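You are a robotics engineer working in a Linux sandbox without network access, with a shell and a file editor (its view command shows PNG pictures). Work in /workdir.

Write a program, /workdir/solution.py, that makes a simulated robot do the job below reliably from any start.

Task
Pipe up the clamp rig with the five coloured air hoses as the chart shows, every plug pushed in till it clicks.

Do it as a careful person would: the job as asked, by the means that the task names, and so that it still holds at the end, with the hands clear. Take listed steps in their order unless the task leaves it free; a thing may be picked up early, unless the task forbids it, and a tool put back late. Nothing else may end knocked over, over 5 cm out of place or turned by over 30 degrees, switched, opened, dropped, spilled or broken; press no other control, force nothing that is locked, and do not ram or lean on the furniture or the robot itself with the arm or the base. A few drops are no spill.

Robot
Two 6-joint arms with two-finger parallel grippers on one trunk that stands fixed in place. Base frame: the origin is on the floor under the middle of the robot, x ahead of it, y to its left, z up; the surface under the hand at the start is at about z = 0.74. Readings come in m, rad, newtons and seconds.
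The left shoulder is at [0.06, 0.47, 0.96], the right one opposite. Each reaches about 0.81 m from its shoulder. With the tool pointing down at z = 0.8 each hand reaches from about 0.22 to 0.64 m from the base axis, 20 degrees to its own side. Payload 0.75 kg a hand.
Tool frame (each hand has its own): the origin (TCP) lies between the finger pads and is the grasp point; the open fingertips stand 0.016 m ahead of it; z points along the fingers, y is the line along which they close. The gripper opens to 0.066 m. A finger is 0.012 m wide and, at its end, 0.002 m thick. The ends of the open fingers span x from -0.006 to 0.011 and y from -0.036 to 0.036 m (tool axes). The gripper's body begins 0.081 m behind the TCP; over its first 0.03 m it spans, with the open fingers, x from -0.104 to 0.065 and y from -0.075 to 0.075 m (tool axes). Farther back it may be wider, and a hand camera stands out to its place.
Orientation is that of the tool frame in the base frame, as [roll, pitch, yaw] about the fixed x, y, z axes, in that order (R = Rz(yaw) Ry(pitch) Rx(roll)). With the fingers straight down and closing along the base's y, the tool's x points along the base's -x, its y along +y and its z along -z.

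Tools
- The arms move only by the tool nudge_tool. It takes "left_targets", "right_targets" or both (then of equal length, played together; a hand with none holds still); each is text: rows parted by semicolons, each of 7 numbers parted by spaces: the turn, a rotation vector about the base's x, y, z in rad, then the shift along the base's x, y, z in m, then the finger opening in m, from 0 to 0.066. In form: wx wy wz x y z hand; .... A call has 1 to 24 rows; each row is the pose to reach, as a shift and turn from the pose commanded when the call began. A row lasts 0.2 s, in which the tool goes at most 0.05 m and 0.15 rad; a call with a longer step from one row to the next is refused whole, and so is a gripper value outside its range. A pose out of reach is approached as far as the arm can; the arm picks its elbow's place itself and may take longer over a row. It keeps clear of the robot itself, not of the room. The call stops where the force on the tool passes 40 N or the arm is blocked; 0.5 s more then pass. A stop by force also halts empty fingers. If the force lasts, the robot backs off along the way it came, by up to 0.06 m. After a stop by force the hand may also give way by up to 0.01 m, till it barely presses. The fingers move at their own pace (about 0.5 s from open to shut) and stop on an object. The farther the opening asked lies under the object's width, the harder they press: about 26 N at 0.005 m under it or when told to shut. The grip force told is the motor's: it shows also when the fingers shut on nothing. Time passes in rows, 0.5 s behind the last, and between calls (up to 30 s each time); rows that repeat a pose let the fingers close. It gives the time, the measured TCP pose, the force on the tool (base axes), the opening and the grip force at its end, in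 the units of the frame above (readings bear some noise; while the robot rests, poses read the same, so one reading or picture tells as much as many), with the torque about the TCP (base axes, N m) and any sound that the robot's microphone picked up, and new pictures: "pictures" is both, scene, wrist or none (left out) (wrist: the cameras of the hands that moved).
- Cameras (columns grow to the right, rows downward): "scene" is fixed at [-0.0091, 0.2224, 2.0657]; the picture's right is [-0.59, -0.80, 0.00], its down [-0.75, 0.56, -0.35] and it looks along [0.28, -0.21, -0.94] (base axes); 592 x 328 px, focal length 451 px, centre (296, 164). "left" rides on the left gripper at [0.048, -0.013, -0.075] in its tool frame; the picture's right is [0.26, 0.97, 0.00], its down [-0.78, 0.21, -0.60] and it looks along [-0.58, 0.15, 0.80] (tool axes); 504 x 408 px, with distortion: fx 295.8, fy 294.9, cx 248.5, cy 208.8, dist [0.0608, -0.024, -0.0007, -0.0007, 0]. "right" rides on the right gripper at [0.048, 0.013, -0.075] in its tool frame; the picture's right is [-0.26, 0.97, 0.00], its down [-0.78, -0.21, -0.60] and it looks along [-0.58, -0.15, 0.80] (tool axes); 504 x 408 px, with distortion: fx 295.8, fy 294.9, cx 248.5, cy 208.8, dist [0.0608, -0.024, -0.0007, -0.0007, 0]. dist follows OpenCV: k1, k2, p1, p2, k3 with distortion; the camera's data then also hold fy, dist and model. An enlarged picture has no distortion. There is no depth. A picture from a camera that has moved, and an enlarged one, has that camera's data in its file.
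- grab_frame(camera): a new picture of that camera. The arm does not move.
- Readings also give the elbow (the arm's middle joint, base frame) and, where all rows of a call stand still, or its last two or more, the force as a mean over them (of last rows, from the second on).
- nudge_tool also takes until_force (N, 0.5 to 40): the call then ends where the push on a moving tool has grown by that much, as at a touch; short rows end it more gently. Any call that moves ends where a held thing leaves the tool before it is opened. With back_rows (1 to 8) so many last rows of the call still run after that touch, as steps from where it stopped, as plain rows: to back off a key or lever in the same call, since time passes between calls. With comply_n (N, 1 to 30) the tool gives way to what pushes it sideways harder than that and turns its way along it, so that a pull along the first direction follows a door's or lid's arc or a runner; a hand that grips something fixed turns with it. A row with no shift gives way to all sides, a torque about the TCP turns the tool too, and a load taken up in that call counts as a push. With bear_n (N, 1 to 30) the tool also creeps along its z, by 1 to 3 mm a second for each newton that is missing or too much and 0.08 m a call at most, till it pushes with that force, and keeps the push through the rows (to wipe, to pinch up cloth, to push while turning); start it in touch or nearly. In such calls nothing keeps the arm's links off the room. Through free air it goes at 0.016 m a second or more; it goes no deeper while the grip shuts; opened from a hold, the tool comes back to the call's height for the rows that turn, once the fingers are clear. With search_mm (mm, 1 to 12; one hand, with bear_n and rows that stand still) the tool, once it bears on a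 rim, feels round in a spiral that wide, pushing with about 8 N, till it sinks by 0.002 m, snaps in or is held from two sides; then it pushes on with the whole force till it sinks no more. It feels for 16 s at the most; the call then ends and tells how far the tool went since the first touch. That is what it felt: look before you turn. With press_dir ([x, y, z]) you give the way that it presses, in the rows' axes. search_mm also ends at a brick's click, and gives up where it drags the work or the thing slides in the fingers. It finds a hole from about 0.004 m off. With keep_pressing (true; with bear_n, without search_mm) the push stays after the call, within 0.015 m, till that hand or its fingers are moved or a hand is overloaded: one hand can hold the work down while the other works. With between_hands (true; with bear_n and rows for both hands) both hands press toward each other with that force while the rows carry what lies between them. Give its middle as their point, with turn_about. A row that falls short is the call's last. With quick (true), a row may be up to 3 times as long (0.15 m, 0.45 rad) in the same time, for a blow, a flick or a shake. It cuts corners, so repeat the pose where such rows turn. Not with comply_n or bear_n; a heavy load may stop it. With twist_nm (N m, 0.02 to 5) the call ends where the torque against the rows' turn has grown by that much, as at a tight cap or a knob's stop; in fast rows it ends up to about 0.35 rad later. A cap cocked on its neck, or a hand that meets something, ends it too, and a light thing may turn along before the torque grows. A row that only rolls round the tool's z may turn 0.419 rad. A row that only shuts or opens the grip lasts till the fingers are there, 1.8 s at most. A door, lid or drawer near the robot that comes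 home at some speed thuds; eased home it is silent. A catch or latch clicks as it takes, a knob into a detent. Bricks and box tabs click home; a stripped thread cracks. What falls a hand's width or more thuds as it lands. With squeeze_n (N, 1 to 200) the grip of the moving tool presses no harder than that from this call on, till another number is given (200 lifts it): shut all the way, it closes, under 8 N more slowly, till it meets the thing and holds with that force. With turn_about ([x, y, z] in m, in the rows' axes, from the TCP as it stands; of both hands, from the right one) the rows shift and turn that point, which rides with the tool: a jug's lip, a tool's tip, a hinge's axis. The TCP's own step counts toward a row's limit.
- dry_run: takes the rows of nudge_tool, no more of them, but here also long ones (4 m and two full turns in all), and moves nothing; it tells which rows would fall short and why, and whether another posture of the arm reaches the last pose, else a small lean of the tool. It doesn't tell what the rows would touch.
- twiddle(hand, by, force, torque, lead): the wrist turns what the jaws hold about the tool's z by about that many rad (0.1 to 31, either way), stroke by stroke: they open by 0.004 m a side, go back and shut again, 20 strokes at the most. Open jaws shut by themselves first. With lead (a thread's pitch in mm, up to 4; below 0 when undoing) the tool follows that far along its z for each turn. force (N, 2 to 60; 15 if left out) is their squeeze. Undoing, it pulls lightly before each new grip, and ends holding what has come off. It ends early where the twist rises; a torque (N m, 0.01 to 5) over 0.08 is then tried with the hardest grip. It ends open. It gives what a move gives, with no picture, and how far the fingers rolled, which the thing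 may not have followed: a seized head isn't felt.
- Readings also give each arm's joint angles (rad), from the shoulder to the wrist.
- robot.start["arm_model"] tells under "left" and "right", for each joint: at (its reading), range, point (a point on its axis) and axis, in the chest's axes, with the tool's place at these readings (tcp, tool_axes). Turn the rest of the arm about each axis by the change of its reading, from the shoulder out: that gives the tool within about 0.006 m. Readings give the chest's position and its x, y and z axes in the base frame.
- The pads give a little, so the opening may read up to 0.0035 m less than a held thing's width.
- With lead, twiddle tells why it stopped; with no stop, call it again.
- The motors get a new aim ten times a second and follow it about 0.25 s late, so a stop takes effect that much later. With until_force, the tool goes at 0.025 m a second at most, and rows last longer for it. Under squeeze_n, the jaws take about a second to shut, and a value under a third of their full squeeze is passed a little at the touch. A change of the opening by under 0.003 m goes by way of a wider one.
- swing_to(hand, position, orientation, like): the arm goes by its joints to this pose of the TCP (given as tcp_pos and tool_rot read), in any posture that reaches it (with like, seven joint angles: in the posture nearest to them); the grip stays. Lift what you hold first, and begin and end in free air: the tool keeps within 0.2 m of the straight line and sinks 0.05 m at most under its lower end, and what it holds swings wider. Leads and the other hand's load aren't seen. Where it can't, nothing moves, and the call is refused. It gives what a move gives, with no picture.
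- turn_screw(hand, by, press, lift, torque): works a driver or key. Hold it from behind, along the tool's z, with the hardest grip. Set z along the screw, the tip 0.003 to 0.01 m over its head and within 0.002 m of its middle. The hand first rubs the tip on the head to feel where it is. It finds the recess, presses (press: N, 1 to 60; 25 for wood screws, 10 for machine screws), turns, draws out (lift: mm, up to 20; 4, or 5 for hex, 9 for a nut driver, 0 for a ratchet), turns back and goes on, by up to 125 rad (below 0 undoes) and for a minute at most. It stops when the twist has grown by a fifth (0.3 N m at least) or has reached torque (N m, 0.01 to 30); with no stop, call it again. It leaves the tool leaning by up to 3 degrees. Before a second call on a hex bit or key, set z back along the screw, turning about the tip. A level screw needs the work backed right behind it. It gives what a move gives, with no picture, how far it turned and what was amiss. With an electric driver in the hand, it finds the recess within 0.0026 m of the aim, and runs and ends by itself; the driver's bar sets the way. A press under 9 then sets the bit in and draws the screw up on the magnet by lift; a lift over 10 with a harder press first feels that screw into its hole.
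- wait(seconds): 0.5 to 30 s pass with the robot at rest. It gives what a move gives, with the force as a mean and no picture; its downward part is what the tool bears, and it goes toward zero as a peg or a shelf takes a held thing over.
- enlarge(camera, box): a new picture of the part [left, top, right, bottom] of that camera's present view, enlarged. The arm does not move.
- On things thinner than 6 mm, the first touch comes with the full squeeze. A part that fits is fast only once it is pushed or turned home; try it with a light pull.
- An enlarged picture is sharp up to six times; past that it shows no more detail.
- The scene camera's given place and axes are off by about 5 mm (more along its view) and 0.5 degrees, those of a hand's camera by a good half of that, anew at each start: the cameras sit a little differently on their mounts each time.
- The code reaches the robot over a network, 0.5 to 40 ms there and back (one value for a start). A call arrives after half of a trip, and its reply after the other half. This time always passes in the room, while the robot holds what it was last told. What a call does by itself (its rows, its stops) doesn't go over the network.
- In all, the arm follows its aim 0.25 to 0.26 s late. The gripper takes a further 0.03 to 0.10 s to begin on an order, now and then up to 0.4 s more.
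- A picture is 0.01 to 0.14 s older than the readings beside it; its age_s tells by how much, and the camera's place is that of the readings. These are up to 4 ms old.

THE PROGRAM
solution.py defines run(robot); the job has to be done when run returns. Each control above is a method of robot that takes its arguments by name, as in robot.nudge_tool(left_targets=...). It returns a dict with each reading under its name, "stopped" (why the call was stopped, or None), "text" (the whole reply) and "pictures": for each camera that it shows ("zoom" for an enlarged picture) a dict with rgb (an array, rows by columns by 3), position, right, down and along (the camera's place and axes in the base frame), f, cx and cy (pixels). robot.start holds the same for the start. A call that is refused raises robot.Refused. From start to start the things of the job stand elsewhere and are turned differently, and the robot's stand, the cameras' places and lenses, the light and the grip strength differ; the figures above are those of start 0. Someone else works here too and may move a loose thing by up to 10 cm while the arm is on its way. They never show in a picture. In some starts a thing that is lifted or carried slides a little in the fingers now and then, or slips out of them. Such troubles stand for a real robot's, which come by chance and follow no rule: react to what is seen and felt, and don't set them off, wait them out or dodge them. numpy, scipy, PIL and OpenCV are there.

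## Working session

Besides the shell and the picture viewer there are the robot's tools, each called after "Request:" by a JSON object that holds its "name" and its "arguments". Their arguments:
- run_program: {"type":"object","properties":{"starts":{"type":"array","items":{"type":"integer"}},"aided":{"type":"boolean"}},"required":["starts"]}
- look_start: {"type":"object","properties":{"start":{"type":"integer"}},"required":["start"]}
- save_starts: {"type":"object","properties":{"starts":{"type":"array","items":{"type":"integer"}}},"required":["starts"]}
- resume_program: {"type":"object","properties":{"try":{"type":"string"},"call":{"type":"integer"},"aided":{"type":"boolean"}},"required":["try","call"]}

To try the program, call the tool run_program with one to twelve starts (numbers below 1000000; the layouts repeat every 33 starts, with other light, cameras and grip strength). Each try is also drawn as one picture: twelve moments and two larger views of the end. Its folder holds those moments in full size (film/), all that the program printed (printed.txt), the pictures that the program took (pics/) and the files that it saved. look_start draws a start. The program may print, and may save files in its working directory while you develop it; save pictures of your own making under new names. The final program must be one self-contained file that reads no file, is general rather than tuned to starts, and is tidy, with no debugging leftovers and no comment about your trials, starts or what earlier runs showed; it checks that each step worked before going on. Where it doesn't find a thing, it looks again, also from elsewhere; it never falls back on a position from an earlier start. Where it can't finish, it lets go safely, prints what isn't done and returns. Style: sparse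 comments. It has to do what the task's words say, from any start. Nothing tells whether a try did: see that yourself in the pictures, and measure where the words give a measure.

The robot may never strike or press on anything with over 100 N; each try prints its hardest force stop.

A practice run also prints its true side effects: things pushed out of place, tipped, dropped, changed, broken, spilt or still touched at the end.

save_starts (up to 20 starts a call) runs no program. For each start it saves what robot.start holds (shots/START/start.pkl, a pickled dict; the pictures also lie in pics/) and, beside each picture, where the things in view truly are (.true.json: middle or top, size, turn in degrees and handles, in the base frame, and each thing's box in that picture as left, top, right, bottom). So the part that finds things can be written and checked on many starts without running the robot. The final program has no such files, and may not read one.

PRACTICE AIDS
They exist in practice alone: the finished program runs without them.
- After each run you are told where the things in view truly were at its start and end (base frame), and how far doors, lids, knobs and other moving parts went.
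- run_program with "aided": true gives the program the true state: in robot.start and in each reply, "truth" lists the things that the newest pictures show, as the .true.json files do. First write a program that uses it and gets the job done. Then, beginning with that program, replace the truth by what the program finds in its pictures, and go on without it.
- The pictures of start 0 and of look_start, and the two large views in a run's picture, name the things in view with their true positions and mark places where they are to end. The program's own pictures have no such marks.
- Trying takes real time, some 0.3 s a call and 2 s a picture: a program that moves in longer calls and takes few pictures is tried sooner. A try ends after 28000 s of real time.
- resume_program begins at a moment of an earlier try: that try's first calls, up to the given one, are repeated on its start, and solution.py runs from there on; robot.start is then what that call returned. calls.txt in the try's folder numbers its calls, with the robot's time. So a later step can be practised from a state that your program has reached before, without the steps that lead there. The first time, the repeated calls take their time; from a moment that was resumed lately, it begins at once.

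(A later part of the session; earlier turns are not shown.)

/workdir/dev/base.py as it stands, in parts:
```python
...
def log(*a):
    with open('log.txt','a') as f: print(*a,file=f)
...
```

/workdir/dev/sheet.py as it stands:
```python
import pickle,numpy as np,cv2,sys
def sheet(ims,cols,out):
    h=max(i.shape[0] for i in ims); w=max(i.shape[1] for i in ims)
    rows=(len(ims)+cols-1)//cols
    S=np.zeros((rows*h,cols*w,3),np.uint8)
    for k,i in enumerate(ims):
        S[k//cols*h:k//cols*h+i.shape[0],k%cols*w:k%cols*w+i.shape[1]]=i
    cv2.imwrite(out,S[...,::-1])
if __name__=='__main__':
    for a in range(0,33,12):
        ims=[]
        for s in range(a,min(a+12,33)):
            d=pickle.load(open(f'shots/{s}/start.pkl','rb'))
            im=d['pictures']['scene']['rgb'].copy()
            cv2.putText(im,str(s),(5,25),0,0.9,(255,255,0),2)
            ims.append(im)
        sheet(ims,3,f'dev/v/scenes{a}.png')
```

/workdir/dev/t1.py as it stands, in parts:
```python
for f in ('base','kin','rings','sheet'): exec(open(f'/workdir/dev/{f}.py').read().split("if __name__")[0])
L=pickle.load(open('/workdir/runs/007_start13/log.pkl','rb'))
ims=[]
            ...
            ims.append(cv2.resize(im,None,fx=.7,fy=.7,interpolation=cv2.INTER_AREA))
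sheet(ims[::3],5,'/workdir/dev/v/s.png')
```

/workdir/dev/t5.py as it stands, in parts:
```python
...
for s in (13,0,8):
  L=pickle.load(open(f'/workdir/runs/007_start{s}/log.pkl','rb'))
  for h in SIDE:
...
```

```bash
cd /workdir; mkdir -p src; cat > src/a_geom.py <<'E'
"""Pipes up the clamp rig: five air hoses, ten push-in plugs."""
import itertools

import cv2
import numpy as np
from scipy.optimize import least_squares
from scipy.spatial.transform import Rotation

# ---------------------------------------------------------------- geometry

HANDS = ("left", "right")
UP = np.array([0.0, 0.0, 1.0])
TABLE = 0.74
PORT_Z = TABLE + 0.052

# Sockets in the rig's own frame: origin at port 2, x away from the robot.
PORTS = {name: np.array(mm) / 1000.0 for name, mm in {
    "S": (0, 180, 10), "P": (0, 96, 0), "1": (0, 48, 0), "2": (0, 0, 0), "3": (0, -48, 0), "4": (0, -96, 0),
    "A": (-108, 122, 0), "B": (-108, 68, 0), "C": (-108, -23, 0), "D": (-108, -77, 0)}.items()}
SOCKETS = np.array(list(PORTS.values()))


def unit(v):
    v = np.asarray(v, float)
    return v / (np.linalg.norm(v, axis=-1, keepdims=True) + 1e-12)


def norm(v):
    return float(np.linalg.norm(v))


def turn(vector):
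    return cv2.Rodrigues(np.asarray(vector, float))[0]


def turn_of(R):
    return Rotation.from_matrix(R).as_rotvec()


def rot_z(a):
    c, s = np.cos(a), np.sin(a)
    return np.array([[c, -s, 0], [s, c, 0], [0, 0, 1.0]])


def rot_y(a):
    c, s = np.cos(a), np.sin(a)
    return np.array([[c, 0, s], [0, 1.0, 0], [-s, 0, c]])


def heading(a):
    return np.array([np.cos(a), np.sin(a), 0.0])


def angle_between(a, b):
    return float(np.arccos(np.clip(unit(a) @ unit(b), -1, 1)))


def frame(z, x_hint):
    z = unit(z)
    x = unit(x_hint - z * (z @ x_hint))
    return np.column_stack([x, np.cross(z, x), z])


# ---------------------------------------------------------------- arm model

MIRROR = {"left": -1, "right": 1}
UPPER_ARM, FOREARM, HAND, KNEE = 0.30594, 0.3, 0.1997, 0.1974
Q_LOW = np.array([-3.054, -1.815, 0.035, -3.054, -1.832, -3.054])
Q_HIGH = np.array([3.054, 1.2217, 3.106, 3.054, 2.199, 3.054])


def shoulder(hand):
    return np.array([0.06, -0.47 * MIRROR[hand], 0.96])


def chain(hand, q):
    """Elbow, wrist, tool point and tool axes at these joint angles."""
    s = MIRROR[hand]
    base = rot_z(s * q[0])
    elbow = shoulder(hand) + UPPER_ARM * (base @ rot_y(q[1] + KNEE))[:, 2]
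    fore = base @ rot_y(q[1] + q[2])
    wrist = elbow + FOREARM * fore[:, 2]
    R = fore @ rot_z(s * q[3]) @ rot_y(q[4]) @ rot_z(s * q[5])
    return elbow, wrist, wrist + HAND * R[:, 2], R


def fk(hand, q):
    return chain(hand, q)[2:]


def ik(hand, p, R, margin=0.06, slack=0.008):
    """Joint angles for a tool pose, elbow up and wrist unflipped; None if out of range."""
    s = MIRROR[hand]
    w = p - HAND * R[:, 2] - shoulder(hand)
    r = np.hypot(w[0], w[1])
    d = np.hypot(r, w[2])
    if not 0.1 < d < UPPER_ARM + FOREARM - slack:
        return None
    azimuth = np.arctan2(w[1], w[0])
    t1 = np.arctan2(r, w[2]) - np.arccos(min(1.0, (d * d + UPPER_ARM ** 2 - FOREARM ** 2) / (2 * d * UPPER_ARM)))
    t2 = np.arctan2(r - UPPER_ARM * np.sin(t1), w[2] - UPPER_ARM * np.cos(t1))
    M = (rot_z(azimuth) @ rot_y(t2)).T @ R
    q = np.array([s * azimuth, t1 - KNEE, t2 - t1 + KNEE, s * np.arctan2(M[1, 2], M[0, 2]),
                  np.arccos(np.clip(M[2, 2], -1, 1)), s * np.arctan2(M[2, 1], -M[2, 0])])
    return q if np.all(q > Q_LOW + margin) and np.all(q < Q_HIGH - margin) else None


def jacobian(hand, q):
    p, R = fk(hand, q)
    moved = [fk(hand, q + 1e-5 * e) for e in np.eye(6)]
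    return np.array([np.r_[p1 - p, (R1 @ R.T)[[2, 0, 1], [1, 2, 0]]] for p1, R1 in moved]).T / 1e-5

E
cat > src/b_calib.py <<'E'

# ---------------------------------------------------------------- pictures and calibration

class Calibration:
    """The rig's place, each arm's joint offsets and each hand camera's mount error."""

    SPREAD = np.r_[np.radians([1.0, 1.0, 1.0, 3.0, 2.0, 1.5]), [0.003] * 3, [0.005] * 3]

    def __init__(self):
        self.rig = None
        self.error = {hand: np.zeros(12) for hand in HANDS}
        self.marks = []

    def to_world(self, points, rig=None):
        x, y, yaw = self.rig if rig is None else rig
        return np.asarray(points) @ rot_z(yaw).T + [x, y, PORT_Z]

    def port(self, name):
        return self.to_world(PORTS[name])

    def fit(self):
        def residuals(x):
            errors = dict(zip(HANDS, x[3:].reshape(2, 12)))
            out = [errors[hand] / self.SPREAD for hand in HANDS]
            for view, points, pixels, sigma, on_hand in self.marks:
                e = errors[view.hand]
                if on_hand:
                    seen = view.project(view.tool_to_world(points, e), e)
                else:
                    seen = view.project(self.to_world(points, x[:3]), e)
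                out.append((seen - pixels).ravel() / sigma)
            return np.concatenate(out)

        x = np.r_[self.rig, self.error["left"], self.error["right"]]
        x = least_squares(residuals, x, loss="soft_l1", f_scale=2.0, x_scale=0.01, max_nfev=12).x
        self.rig = x[:3]
        self.error = dict(zip(HANDS, x[3:].reshape(2, 12)))


class View:
    """One picture of a hand camera, with the means to go between it and the room."""

    def __init__(self, cal, hand, pic, q, opening, gain=1.0):
        self.cal, self.hand, self.q, self.opening = cal, hand, q, opening
        self.rgb = pic["rgb"].astype(np.float32) * gain
        self.size = np.array(self.rgb.shape[1::-1])
        self.f = np.array([pic["f"], pic.get("fy", pic["f"])])
        self.centre = np.array([pic["cx"], pic["cy"]])
        self.dist = np.array(pic.get("dist", np.zeros(5)), float)
        u, _, vt = np.linalg.svd(np.column_stack([pic["right"], pic["down"], pic["along"]]))
        p, R = fk(hand, q)
        self.mount = R.T @ (pic["position"] - p), R.T @ u @ vt
        self._key = None

    def pose(self, error=None):
        """Camera place and axes, then tool place and axes, as they truly are."""
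        e = self.cal.error[self.hand] if error is None else error
        if e.tobytes() != self._key:
            p, R = fk(self.hand, self.q + e[:6])
            self._key = e.tobytes()
            self._pose = p + R @ (self.mount[0] + e[6:9]), R @ turn(e[9:]) @ self.mount[1], p, R
        return self._pose

    @property
    def eye(self):
        return self.pose()[0]

    def tool_to_world(self, points, error=None):
        _, _, p, R = self.pose(error)
        return np.asarray(points) @ R.T + p

    def depth(self, points):
        eye, C = self.pose()[:2]
        return (points - eye) @ C[:, 2]

    def project(self, points, error=None):
        eye, C = self.pose(error)[:2]
        X = (points - eye) @ C
        xy = np.clip(X[..., :2] / np.maximum(X[..., 2:], 1e-4), -1.5, 1.5)
        k1, k2, p1, p2, k3 = self.dist
        x, y = xy[..., 0], xy[..., 1]
        r2 = x * x + y * y
        g = 1 + r2 * (k1 + r2 * (k2 + r2 * k3))
        xy = np.stack([x * g + 2 * p1 * x * y + p2 * (r2 + 2 * x * x), y * g + p1 * (r2 + 2 * y * y) + 2 * p2 * x * y], -1)
        return np.where(X[..., 2:] > 1e-3, xy * self.f + self.centre - PIXEL_SHIFT, -1e4)

    def rays(self, pixels):
        K = np.array([[self.f[0], 0, self.centre[0]], [0, self.f[1], self.centre[1]], [0, 0, 1]])
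        xy = cv2.undistortPoints(np.asarray(pixels, float).reshape(-1, 1, 2) + PIXEL_SHIFT, K, self.dist)[:, 0]
        return unit(np.c_[xy, np.ones(len(xy))] @ self.pose()[1].T)

    def on_level(self, pixels, z):
        d = self.rays(pixels)
        return self.eye + d * ((z - self.eye[2]) / np.minimum(d[:, 2], -1e-3))[:, None]

    def inside(self, pixels, border=2):
        return np.all((pixels >= border) & (pixels <= self.size - 1 - border), axis=-1)

    def sample(self, points, image=None):
        return sample(self.rgb if image is None else image, self.project(points))


PIXEL_SHIFT = 0.5


def sample(image, pixels):
    flat = pixels.reshape(-1, 2).astype(np.float32)
    count = len(flat)
    flat = np.pad(flat, ((0, -count % 1024), (0, 0))).reshape(-1, 1024, 2)
    out = cv2.remap(image, flat, None, cv2.INTER_LINEAR, borderMode=cv2.BORDER_REPLICATE)
    return out.reshape(-1, *image.shape[2:])[:count].reshape(pixels.shape[:-1] + image.shape[2:])


def yellowness(rgb):
    return ((rgb[..., 0] + rgb[..., 1]) / 2 - rgb[..., 2]) / (rgb.mean(-1) + 30)


def brass_rings(view):
    """Pixel centres of the closed brass rings in a picture."""
    y = yellowness(cv2.GaussianBlur(view.rgb, (0, 0), 0.6))
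    y -= np.median(y)
    found = []
    for level in (0.16, 0.11, 0.23):
        mask = (y > level).astype(np.uint8)
        count, labels, stats, _ = cv2.connectedComponentsWithStats(mask)
        for i in range(1, count):
            x0, y0, w, h, area = stats[i]
            if area < 15 or max(w, h) > 70:
                continue
            hull = cv2.convexHull(np.argwhere(labels[y0:y0 + h, x0:x0 + w] == i)[:, ::-1].astype(np.float32))
            if len(hull) < 6:
                continue
            (u, v), (a, b), _ = cv2.fitEllipse(hull)
            disc = np.pi * a * b / 4
            c = np.array([u + x0, v + y0])
            if abs(cv2.contourArea(hull) / (disc + 1e-6) - 0.96) > 0.08 or not 0.4 * disc < area < 1.05 * disc:
                continue
            if view.inside(c) and not mask[round(c[1]), round(c[0])] and all(norm(c - o) > 4 for o in found):
                found.append(c)
    return np.array(found).reshape(-1, 2)


def match_rig(view):
    """Which ring is which socket, by the pattern alone: (rig pose, socket numbers, pixels) or None."""
    pixels = brass_rings(view)
    if len(pixels) < 6:
        return None
    seen = view.on_level(pixels, PORT_Z)[:, :2] @ [1, 1j]
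    model = SOCKETS[:, :2] @ [1, 1j]
    best = []
    for (a, b), (i, j) in itertools.product(itertools.combinations(range(len(seen)), 2), itertools.permutations(range(10), 2)):
        k = (seen[b] - seen[a]) / (model[j] - model[i])
        if abs(model[j] - model[i]) < 0.09 or abs(abs(k) - 1) > 0.15 or abs(np.angle(k)) > 0.8:
            continue
        gaps = np.abs(seen[:, None] - (seen[a] + k * (model - model[i])))
        best.append((np.exp(-(gaps.min(0) / 0.012) ** 2).sum(), k, seen[a] - k * model[i], gaps))
    if not best:
        return None
    _, k, origin, gaps = max(best, key=lambda b: b[0])
    ids = np.flatnonzero(gaps.min(0) < 0.016)
    if len(ids) < 6 or np.sum(ids >= 6) < 2:
        return None
    return np.array([origin.real, origin.imag, np.angle(k)]), ids, pixels[gaps.argmin(0)[ids]]


def find_socket(view, centre, reach=0.005):
    """Pixel of the socket expected near this point, by template in the block's top plane; or None."""
    step = 0.0004
    n, m = 28, int(reach / step) + 1
    ticks = np.arange(-n - m, n + m + 1) * step
    away = unit((centre - view.eye) * [1, 1, 0] + [1e-6, 0, 0])
    grid = centre + ticks[:, None, None] * away + ticks[None, :, None] * np.cross(UP, away)
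    if not view.inside(view.project(grid[m:-m:n, m:-m:n]), -3).all():
        return None
    patch = view.sample(grid)
    r = np.hypot(*np.meshgrid(ticks[m:-m], ticks[m:-m]))
    blur = 0.9 * view.depth(centre) / view.f[0] / step
    slant = max(0.2, -unit(centre - view.eye)[2])
    scores = []
    for image, shape in ((yellowness(patch), (r > 0.0052) & (r < 0.0083)), (-patch.mean(2), r < 0.0036)):
        template = cv2.GaussianBlur(shape.astype(np.float32), (0, 0), sigmaX=blur, sigmaY=blur / slant)
        crop = slice(None) if len(scores) == 0 else slice(n - 14, -(n - 14))
        scores.append(cv2.matchTemplate(np.ascontiguousarray(image[crop, crop]), template[crop, crop], cv2.TM_CCOEFF_NORMED))
    score = scores[0] + 0.4 * np.maximum(scores[1], 0)
    i, j = np.unravel_index(score.argmax(), score.shape)
    if scores[0][i, j] < 0.68 or min(i, j) == 0 or max(i, j) == 2 * m:
        return None
    di, dj = peak_offset(score[i - 1:i + 2, j]), peak_offset(score[i, j - 1:j + 2])
    return view.project(centre + step * ((i + di - m) * away + (j + dj - m) * np.cross(UP, away)))


def peak_offset(three):
    a, b, c = three
    return float(np.clip(0.5 * (a - c) / min(a - 2 * b + c, -1e-9), -0.5, 0.5))


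def note_sockets(view, reach=0.005):
    """Adds the sockets that show in this picture to the calibration; returns how many."""
    found = [(s, find_socket(view, view.cal.to_world(s), reach)) for s in SOCKETS]
    found = [(s, pixel) for s, pixel in found if pixel is not None]
    if found:
        view.cal.marks.append((view, np.array([s for s, _ in found]), np.array([p for _, p in found]), 0.7, False))
    return len(found)

E
cat > dev/lib.py <<'E'
import pickle,glob,sys,time,os
for f in sorted(glob.glob('/workdir/src/*.py')): exec(compile(open(f).read(),f,'exec'))
exec(open('/workdir/dev/sheet.py').read().split("if __name__")[0])
np.set_printoptions(precision=4,suppress=True,linewidth=200)
def u8(a): return np.clip(a,0,255).astype(np.uint8)
def jq(r,h): return np.array(r[h+'_joint angles'])[[0,1,3,4,5,6]]
E
cat > dev/t6.py <<'E'
exec(open('/workdir/dev/lib.py').read())
for PIXEL_SHIFT in (0,.5):
 for s in (13,0,8):
  L=pickle.load(open(f'/workdir/runs/007_start{s}/log.pkl','rb')); cal=Calibration(); t=time.time()
  V=[View(cal,h,pic,jq(r,h),.066) for i,(n,k,r,c) in enumerate(L) for h,pic in r.get('pictures',{}).items() if h in HANDS and i>0]
  for v in V:
    m=match_rig(v)
    if m and len(m[1])>=7:
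        if cal.rig is None: cal.rig=m[0]
        cal.marks.append((v,SOCKETS[m[1]],m[2],1.,False))
  print(len(cal.marks)); cal.fit()
  for reach in (.008,.004):
    cal.marks=[]; n=[note_sockets(v,reach) for v in V]; cal.fit()
  R=np.concatenate([v.project(cal.to_world(P))-px for v,P,px,_,_ in cal.marks])
  print(s,sum(n),'rms',R.std(0),abs(R).max(),cal.rig,'t %.1f'%(time.time()-t))
  for h,e in cal.error.items(): print('  ',np.round(np.degrees(e[:6]),1),np.round(e[6:9]*1e3,1),np.round(np.degrees(e[9:]),2))
  if PIXEL_SHIFT: pickle.dump((cal.rig,cal.error),open(f'/workdir/dev/cal{s}.pkl','wb'))
# rectified tops
L=pickle.load(open(f'/workdir/runs/007_start13/log.pkl','rb')); cal.rig,cal.error=pickle.load(open('/workdir/dev/cal13.pkl','rb'))
V=[View(cal,h,pic,jq(r,h),.066) for i,(n,k,r,c) in enumerate(L) for h,pic in r.get('pictures',{}).items() if h in HANDS and i>0]
ims=[]
for z in (0,-.04):
    X,Y=np.meshgrid(np.arange(100,-200,-.5),np.arange(250,-200,-.5),indexing='ij'); G=cal.to_world(np.stack([X/1e3,Y/1e3,0*X+z],-1)); S=[]
    for v in V:
        a=v.sample(G); ok=v.inside(v.project(G))&(cv2.GaussianBlur(a,(0,0),8).max(2)>55); a[~ok]=np.nan; S.append(a[:,:,:].astype(np.float16))
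    im=u8(np.nan_to_num(np.nanmedian(np.array(S[::2]),0).astype(np.float32)))
    for x in range(100,-200,-50): cv2.putText(im,str(x),(0,(100-x)*2+4),0,.4,(255,0,255)); cv2.line(im,(30,(100-x)*2),(45,(100-x)*2),(255,0,255))
    for y in range(250,-200,-50): cv2.putText(im,str(y),((250-y)*2+2,28),0,.4,(255,0,255)); cv2.line(im,((250-y)*2,0),((250-y)*2,15),(255,0,255))
    ims.append(im)
sheet(ims,2,'/workdir/dev/v/s.png')
E
python3 dev/t6.py 2>&1 | grep -v Warn
```

```text
  im=u8(np.nan_to_num(np.nanmedian(np.array(S[::2]),0).astype(np.float32)))
33
13 348 rms [0.2562 0.315 ] 1.2800772317781366 [ 0.5194 -0.087  -0.0015] t 12.4
   [-0.5 -0.3 -0.2  1.8  0.2  0.5] [ 5.3  1.8 -4.3] [-0.39  0.21 -0.06]
   [ 0.4  0.3  0.1 -2.  -0.5 -0.3] [ 1.9  4.9 -0. ] [-0.14 -0.14 -0.05]
20
0 324 rms [0.6084 0.4239] 2.843853219748496 [ 0.5272 -0.0722  0.0237] t 11.5
   [-1.2  0.1 -0.1 -1.3  1.9  1.8] [-7.2  2.5  7. ] [-0.16 -0.01 -0.05]
   [ 1.   0.5 -0.9  1.  -3.5 -3.5] [-1.1  0.  -1.4] [ 0.04  0.17 -0.1 ]
23
8 346 rms [0.3184 0.2592] 1.5751723815517096 [ 0.5219 -0.0886 -0.0113] t 11.6
   [ 2.6  0.2 -0.4 -5.5 -2.6 -0.8] [-1.9  4.1  1.1] [ 0.16 -0.07  0.03]
   [-1.3 -0.   0.3  2.   0.1  0. ] [-0.1  0.1 -0.4] [ 0.1  -0.11  0.01]
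33
13 348 rms [0.2488 0.3138] 1.288103383334402 [ 0.5194 -0.087  -0.0014] t 11.2
   [-0.5 -0.3 -0.2  1.8  0.2  0.5] [ 5.3  1.7 -4.2] [-0.3   0.27 -0.06]
   [ 0.4  0.3  0.1 -2.  -0.5 -0.2] [1.9 4.8 0.2] [-0.1  -0.04 -0.04]
20
0 323 rms [0.6063 0.4213] 2.728859013538681 [ 0.5272 -0.0722  0.0238] t 12.0
   [-1.2  0.1 -0.1 -1.3  1.9  1.8] [-7.3  2.5  7. ] [-0.06  0.05 -0.05]
   [ 1.   0.5 -0.9  1.  -3.5 -3.5] [-1.2 -0.1 -1.2] [ 0.08  0.27 -0.1 ]
23
8 344 rms [0.3061 0.2632] 1.333803355096677 [ 0.5219 -0.0886 -0.0115] t 12.3
   [ 2.6  0.2 -0.4 -5.5 -2.6 -0.8] [-1.9  4.1  1.2] [ 0.27 -0.01  0.04]
   [-1.3 -0.   0.2  2.   0.1  0.1] [-0.1  0.  -0.2] [ 0.14 -0.02  0.01]
```

View /workdir/dev/v/s.png

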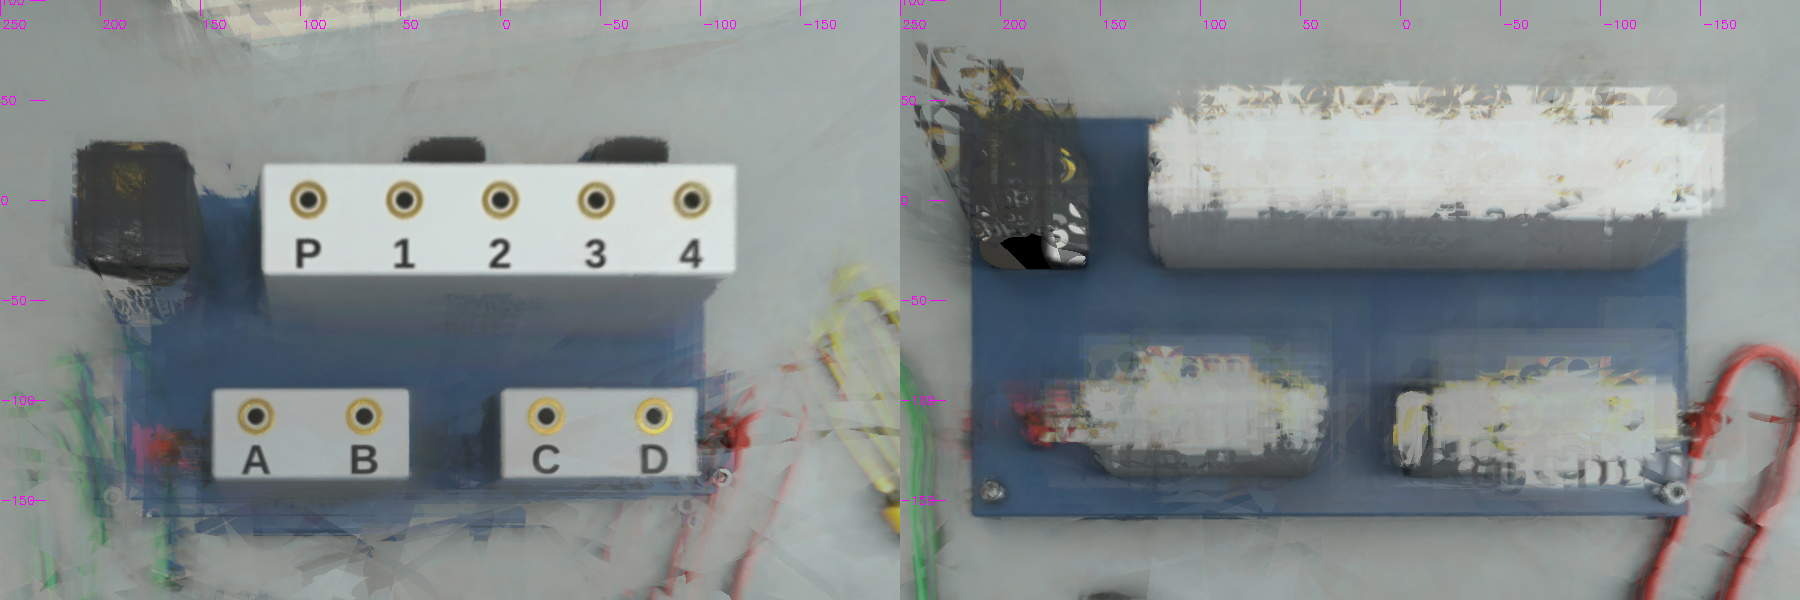

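```bash
cd /workdir; cat > dev/t7.py <<'E'
exec(open('/workdir/dev/lib.py').read())
for s in (13,0,8):
  L=pickle.load(open(f'/workdir/runs/007_start{s}/log.pkl','rb')); cal=Calibration(); cal.rig,cal.error=pickle.load(open(f'/workdir/dev/cal{s}.pkl','rb'))
  V=[View(cal,h,pic,jq(r,h),.066) for i,(n,k,r,c) in enumerate(L) for h,pic in r.get('pictures',{}).items() if h in HANDS and i>0]
  for v in V: note_sockets(v,.004)
  def res(x,raw=False):
    er=dict(zip(HANDS,x[3:27].reshape(2,12))); ex=dict(zip(HANDS,x[27:35].reshape(2,4))); out=[]
    for v,P,px,_,_ in cal.marks:
        a=ex[v.hand]; u=(v.project(cal.to_world(P,x[:3])+[0,0,x[35]],er[v.hand])-v.centre)
        out.append((u*(1+a[0]+a[3]*(u**2).sum(1,keepdims=True)/296**2)+v.centre+a[1:3]*296-px).ravel()/.4)
    if raw: return np.concatenate(out)*.4
    return np.concatenate(out+[er[h]/cal.SPREAD for h in HANDS]+[x[27:]/.02])
  x=least_squares(res,np.r_[cal.rig,cal.error['left'],cal.error['right'],np.zeros(9)],x_scale=.01,max_nfev=15).x
  print(s,res(x,1).std(),x[:3],x[27:])
  for e in x[3:27].reshape(2,12): print('  ',np.round(np.degrees(e[:6]),1),np.round(e[6:9]*1e3,1),np.round(np.degrees(e[9:]),2))
ims=[]
for h in HANDS:
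  for s in (13,0,8):
    d=pickle.load(open(f'/workdir/shots/{s}/start.pkl','rb')); im=d['pictures'][h]['rgb'][100:260,100:400]
    im=u8(255*(im/255.)**.55); im=cv2.resize(im,None,fx=2,fy=2,interpolation=cv2.INTER_CUBIC)
    cal=Calibration(); cal.rig,cal.error=pickle.load(open(f'/workdir/dev/cal{s}.pkl','rb')); v=View(cal,h,d['pictures'][h],jq(d,h),.066)
    for P in itertools.product((-.006,.006),(-.033,.033),(0,.016)):
        u=(v.project(v.tool_to_world(P))-100+.5)*2; cv2.circle(im,(int(u[0]),int(u[1])),3,(255,0,0) if P[2] else (0,255,0),-1)
    ims.append(im)
sheet(ims,3,'/workdir/dev/v/s.png')
E
python3 dev/t7.py
```

```text
13 0.27948935460302576 [ 0.5193 -0.087  -0.0016] [-0.002   0.0008 -0.0013 -0.0038 -0.0011  0.0003 -0.0022  0.0015 -0.0001]
   [-0.5 -0.2 -0.2  1.8  0.2  0.5] [ 4.9  1.8 -3.5] [-0.33  0.31 -0.09]
   [ 0.4  0.3  0.2 -2.  -0.5 -0.2] [1.7 4.8 0.4] [-0.14  0.07 -0.08]
0 0.5102422916146985 [ 0.5275 -0.072   0.0242] [ 0.0024  0.0014  0.0037  0.0002 -0.     -0.0016  0.0042 -0.0042  0.0015]
   [-1.3 -0.  -0.1 -1.3  2.   1.8] [-7.   2.4  6.4] [-0.18 -0.09 -0.03]
   [ 1.   0.4 -0.9  1.  -3.4 -3.4] [-1.2 -0.3 -1.2] [ 0.21  0.06 -0.17]
8 0.28001100630243636 [ 0.522  -0.0887 -0.0113] [-0.0006  0.0007  0.0053 -0.0001 -0.0011  0.0002  0.0007 -0.0004  0.0013]
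   [ 2.6  0.1 -0.4 -5.5 -2.6 -0.8] [-1.8  4.1  0.8] [ 0.16 -0.26  0.09]
   [-1.3 -0.1  0.2  2.   0.1 -0. ] [-0.2 -0.  -0.2] [ 0.14 -0.08  0.03]
```

View /workdir/dev/v/s.png

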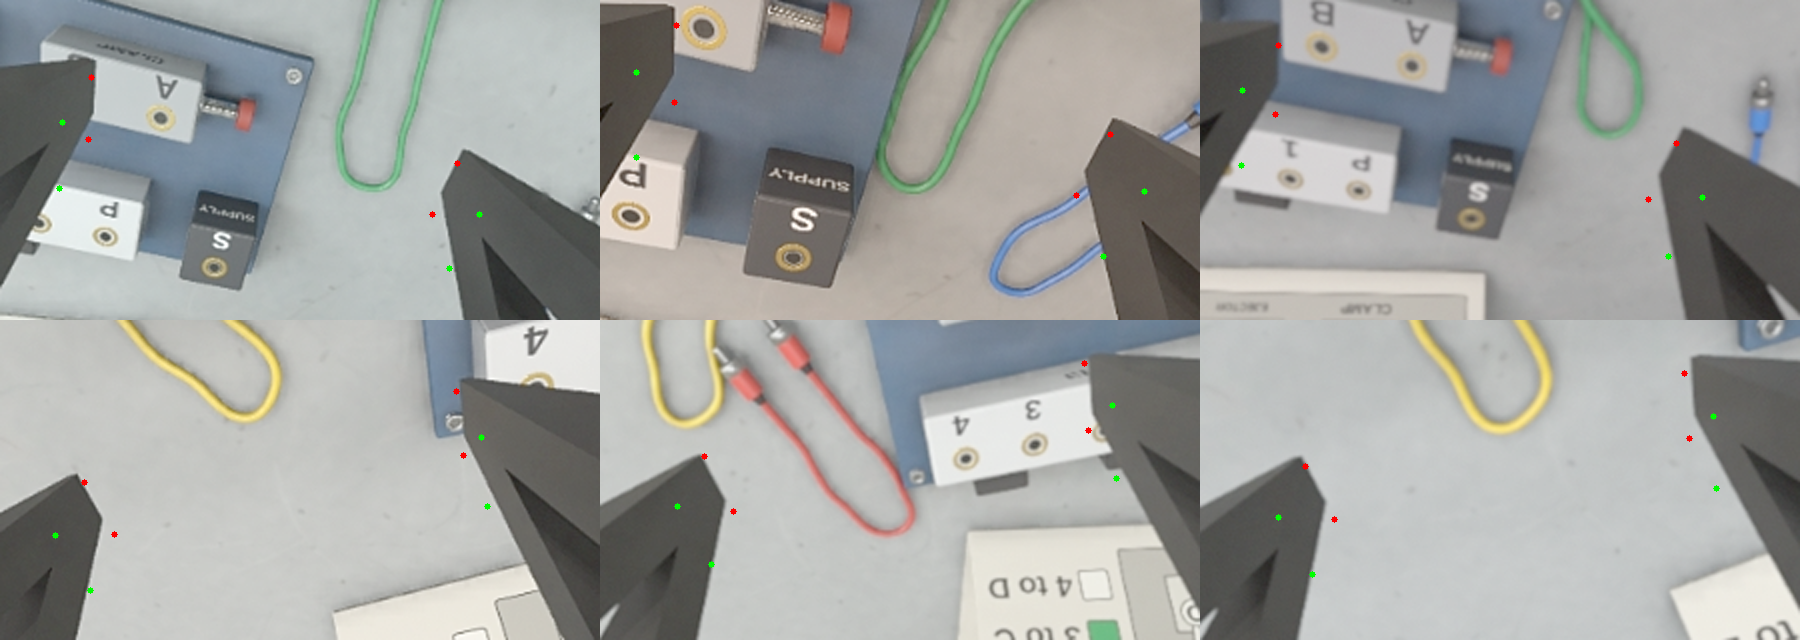

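```bash
cd /workdir; cat > dev/t8.py <<'E'
exec(open('/workdir/dev/lib.py').read())
import matplotlib; matplotlib.use('Agg'); import matplotlib.pyplot as plt
E
python3 -c "import matplotlib" ; cat > dev/t8.py <<'E'
exec(open('/workdir/dev/lib.py').read())
DOWN=np.diag([-1.,1,-1])
def rpy(a): return Rotation.from_euler('xyz',a).as_matrix()
for run,h in (('008_start13','right'),('007_start13','right'),('007_start13','left'),('007_start8','left'),('007_start0','right')):
    L=pickle.load(open(f'/workdir/runs/{run}/log.pkl','rb'))
    R0=rpy(L[0][2][h+'_tool_rot']); fix=R0.T@DOWN
    E=[];T=[];D=[];Q=[]
    for i in range(2,len(L)):
        n,k,r,c=L[i]
        if h+'_targets' not in k or k.get('quick'): continue
        q=jq(r,h); qc=ik(h,c[h][0],c[h][1]@fix,-.1,0)
        if qc is None: continue
        E.append((qc-q)*1e3); T.append(jacobian(h,q).T@np.r_[r[h+'_force'],r[h+'_ft_torque']]); D.append(q-jq(L[i-1][2],h))
    E,T,D=map(np.array,(E,T,D)); print(run,h)
    for j in range(6):
        a=np.polyfit(T[:,j],E[:,j],1); up,dn=D[:,j]>.0025,D[:,j]<-.0025
        print('  j%d slope %.1f off %.1f res %.1f | up e %.0f(%.0f) tau %.2f(%.2f) dn e %.0f(%.0f) tau %.2f(%.2f)'%(j,*a,np.std(E[:,j]-np.polyval(a,T[:,j])),E[up,j].mean(),E[up,j].std(),T[up,j].mean(),T[up,j].std(),E[dn,j].mean(),E[dn,j].std(),T[dn,j].mean(),T[dn,j].std()))
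E
python3 dev/t8.py 2>&1 | grep -v -i -E "warn|ret ="; pip list 2>/dev/null | wc -l;  pip list 2>/dev/null | tr -s ' ' | tr '\n' ';' | cut -c1-800
```

```text
008_start13 right
  j0 slope -2.4 off 3.3 res 2.1 | up e 5(1) tau -0.25(0.53) dn e 0(1) tau 0.37(0.59)
  j1 slope -5.8 off -10.1 res 11.8 | up e 5(2) tau -0.02(0.77) dn e -34(2) tau 0.96(0.84)
  j2 slope -3.3 off 1.6 res 2.5 | up e 9(2) tau -2.32(0.41) dn e -8(3) tau 2.89(0.29)
  j3 slope 13.4 off -0.5 res 5.6 | up e 2(6) tau 0.04(0.09) dn e -5(5) tau -0.10(0.09)
  j4 slope 2.6 off -17.3 res 3.3 | up e -13(3) tau 1.02(0.44) dn e -19(3) tau -0.64(0.63)
  j5 slope 63.2 off 4.5 res 5.7 | up e 8(6) tau 0.04(0.02) dn e 1(6) tau -0.04(0.03)
007_start13 right
  j0 slope -2.5 off 0.2 res 3.7 | up e 5(3) tau -0.92(0.66) dn e -2(2) tau 0.14(0.58)
  j1 slope -2.3 off -22.2 res 26.3 | up e -0(9) tau 0.67(1.02) dn e -44(19) tau 0.39(1.68)
  j2 slope -3.2 off 20.1 res 20.6 | up e 32(20) tau -2.77(1.53) dn e 8(20) tau 2.96(0.83)
  j3 slope -1.0 off -1.5 res 7.4 | up e 3(7) tau 0.15(0.19) dn e -5(6) tau 0.06(0.20)
  j4 slope 1.8 off -22.6 res 10.5 | up e -21(12) tau -0.09(2.67) dn e -23(11) tau 0.07(2.01)
  j5 slope -10.4 off 5.6 res 10.9 | up e 12(8) tau -0.01(0.03) dn e 0(10) tau 0.02(0.04)
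007_start13 left
  j0 slope -2.4 off 1.2 res 4.0 | up e 4(3) tau -0.22(0.79) dn e -1(4) tau 0.17(0.69)
  j1 slope 5.2 off -17.7 res 18.1 | up e 5(9) tau 0.88(1.34) dn e -30(8) tau 0.08(0.56)
  j2 slope -0.6 off 4.6 res 12.2 | up e 7(9) tau -2.98(0.62) dn e 1(16) tau 3.22(0.82)
  j3 slope 21.1 off -5.6 res 7.9 | up e 1(6) tau 0.09(0.15) dn e -9(8) tau -0.01(0.18)
  j4 slope 0.3 off -19.4 res 11.2 | up e -18(12) tau 2.26(1.44) dn e -20(11) tau -1.36(1.61)
  j5 slope -5.8 off 5.7 res 8.7 | up e 9(7) tau -0.03(0.03) dn e 1(9) tau 0.02(0.05)
007_start8 left
  j0 slope -0.5 off 0.8 res 3.5 | up e 4(3) tau -0.38(0.93) dn e -1(3) tau 0.13(0.87)
  j1 slope 3.1 off -17.9 res 20.1 | up e -0(9) tau 1.15(1.36) dn e -34(13) tau 0.15(1.17)
  j2 slope -2.5 off 12.4 res 12.2 | up e 19(11) tau -2.79(0.90) dn e 4(14) tau 3.45(0.80)
  j3 slope 9.4 off -4.2 res 10.5 | up e 2(7) tau 0.05(0.21) dn e -13(9) tau 0.11(0.20)
  j4 slope 1.8 off -24.9 res 10.1 | up e -20(10) tau 0.93(2.48) dn e -31(8) tau -1.00(1.76)
  j5 slope 102.0 off 4.0 res 10.7 | up e 7(13) tau -0.03(0.05) dn e 1(9) tau 0.01(0.03)
007_start0 right
  j0 slope -0.5 off -0.8 res 4.1 | up e 2(2) tau -0.54(0.85) dn e -3(4) tau -0.32(0.49)
  j1 slope -2.1 off -12.9 res 19.7 | up e 1(16) tau 0.41(1.58) dn e -28(11) tau 0.38(0.73)
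  j2 slope -2.6 off 3.4 res 8.2 | up e 11(6) tau -2.70(0.86) dn e -4(10) tau 2.46(1.57)
  j3 slope 11.8 off 3.9 res 17.6 | up e 16(20) tau 0.13(0.16) dn e -6(6) tau 0.06(0.29)
  j4 slope 1.1 off -13.6 res 8.4 | up e -11(7) tau 0.91(2.14) dn e -16(9) tau -0.87(1.63)
  j5 slope 162.2 off -5.1 res 16.7 | up e -4(27) tau -0.01(0.04) dn e -3(9) tau 0.02(0.03)
0Traceback (most recent call last):
  File "<string>", line 1, in <module>
    import matplotlib
ModuleNotFoundError: No module named 'matplotlib'
```

```bash
cd /workdir; cat > dev/t9.py <<'E'
exec(open('/workdir/dev/lib.py').read())
# fingertip outline from calibrated starts
obs=[];ims=[]
for s in (13,0,8):
  L=pickle.load(open(f'/workdir/runs/007_start{s}/log.pkl','rb')); cal=Calibration(); cal.rig,cal.error=pickle.load(open(f'/workdir/dev/cal{s}.pkl','rb'))
  for h in HANDS:
    V=[View(cal,h,r['pictures'][h],jq(r,h),.066) for i,(n,k,r,c) in enumerate(L) if h in r.get('pictures',{}) and i>0]
    g=np.percentile([v.rgb.mean(2) for v in V],70,axis=0).astype(np.float32)
    g=np.log(g+10); gx=cv2.Sobel(cv2.GaussianBlur(g,(0,0),1.5),-1,1,0); gy=cv2.Sobel(cv2.GaussianBlur(g,(0,0),1.5),-1,0,1)
    ms=np.mean([v.mount[0] for v in V],0); v=min(V,key=lambda v:norm(v.mount[0]-ms))
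    obs.append((v,np.dstack([gx,gy]),g))
def outline(x,sg):
    P=np.array([[x[0],x[1],-.010],[x[2],x[3],.016],[x[4],x[5],.016],[x[6],x[7],-.010]]); return P*[1,sg,1]
def score(x,smooth=1):
    t=0
    for v,G,g in obs:
        for sg in (1,-1):
            u=v.project(v.tool_to_world(outline(x,sg)))
            for a,b in zip(u,u[1:]):
                n=unit([b[1]-a[1],a[0]-b[0]])*sg*-1
                t+=(sample(G,a+np.linspace(.1,.9,12)[:,None]*(b-a))@n).mean()
    return -t/36
from scipy.optimize import minimize
x=np.array([.017,.04,.008,.035,-.003,.033,-.013,.033]); print(score(x))
r=minimize(lambda y:score(x+y*.002)+.001*(y**2).sum(),np.zeros(8),method='Powell'); x=x+r.x*.002; print(r.fun,x*1e3)
for v,G,g in obs:
    im=cv2.cvtColor(u8(np.exp(g)*1.5),cv2.COLOR_GRAY2RGB)[100:260,80:420]; im=cv2.resize(im,None,fx=1.7,fy=1.7)
    for sg in (1,-1):
        u=(v.project(v.tool_to_world(outline(x,sg)))-[80,100]+.5)*1.7-.5; cv2.polylines(im,[np.int32(u*8)],False,(255,0,0),1,cv2.LINE_AA,3)
    ims.append(im)
sheet(ims,3,'/workdir/dev/v/s.png')
E
python3 dev/t9.py
```

```text
-0.5497533509934402
-1.5535317131732984 [ 13.5695  44.322    7.8875  33.2599  -2.1257  33.0856 -11.3397  35.6077]
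```

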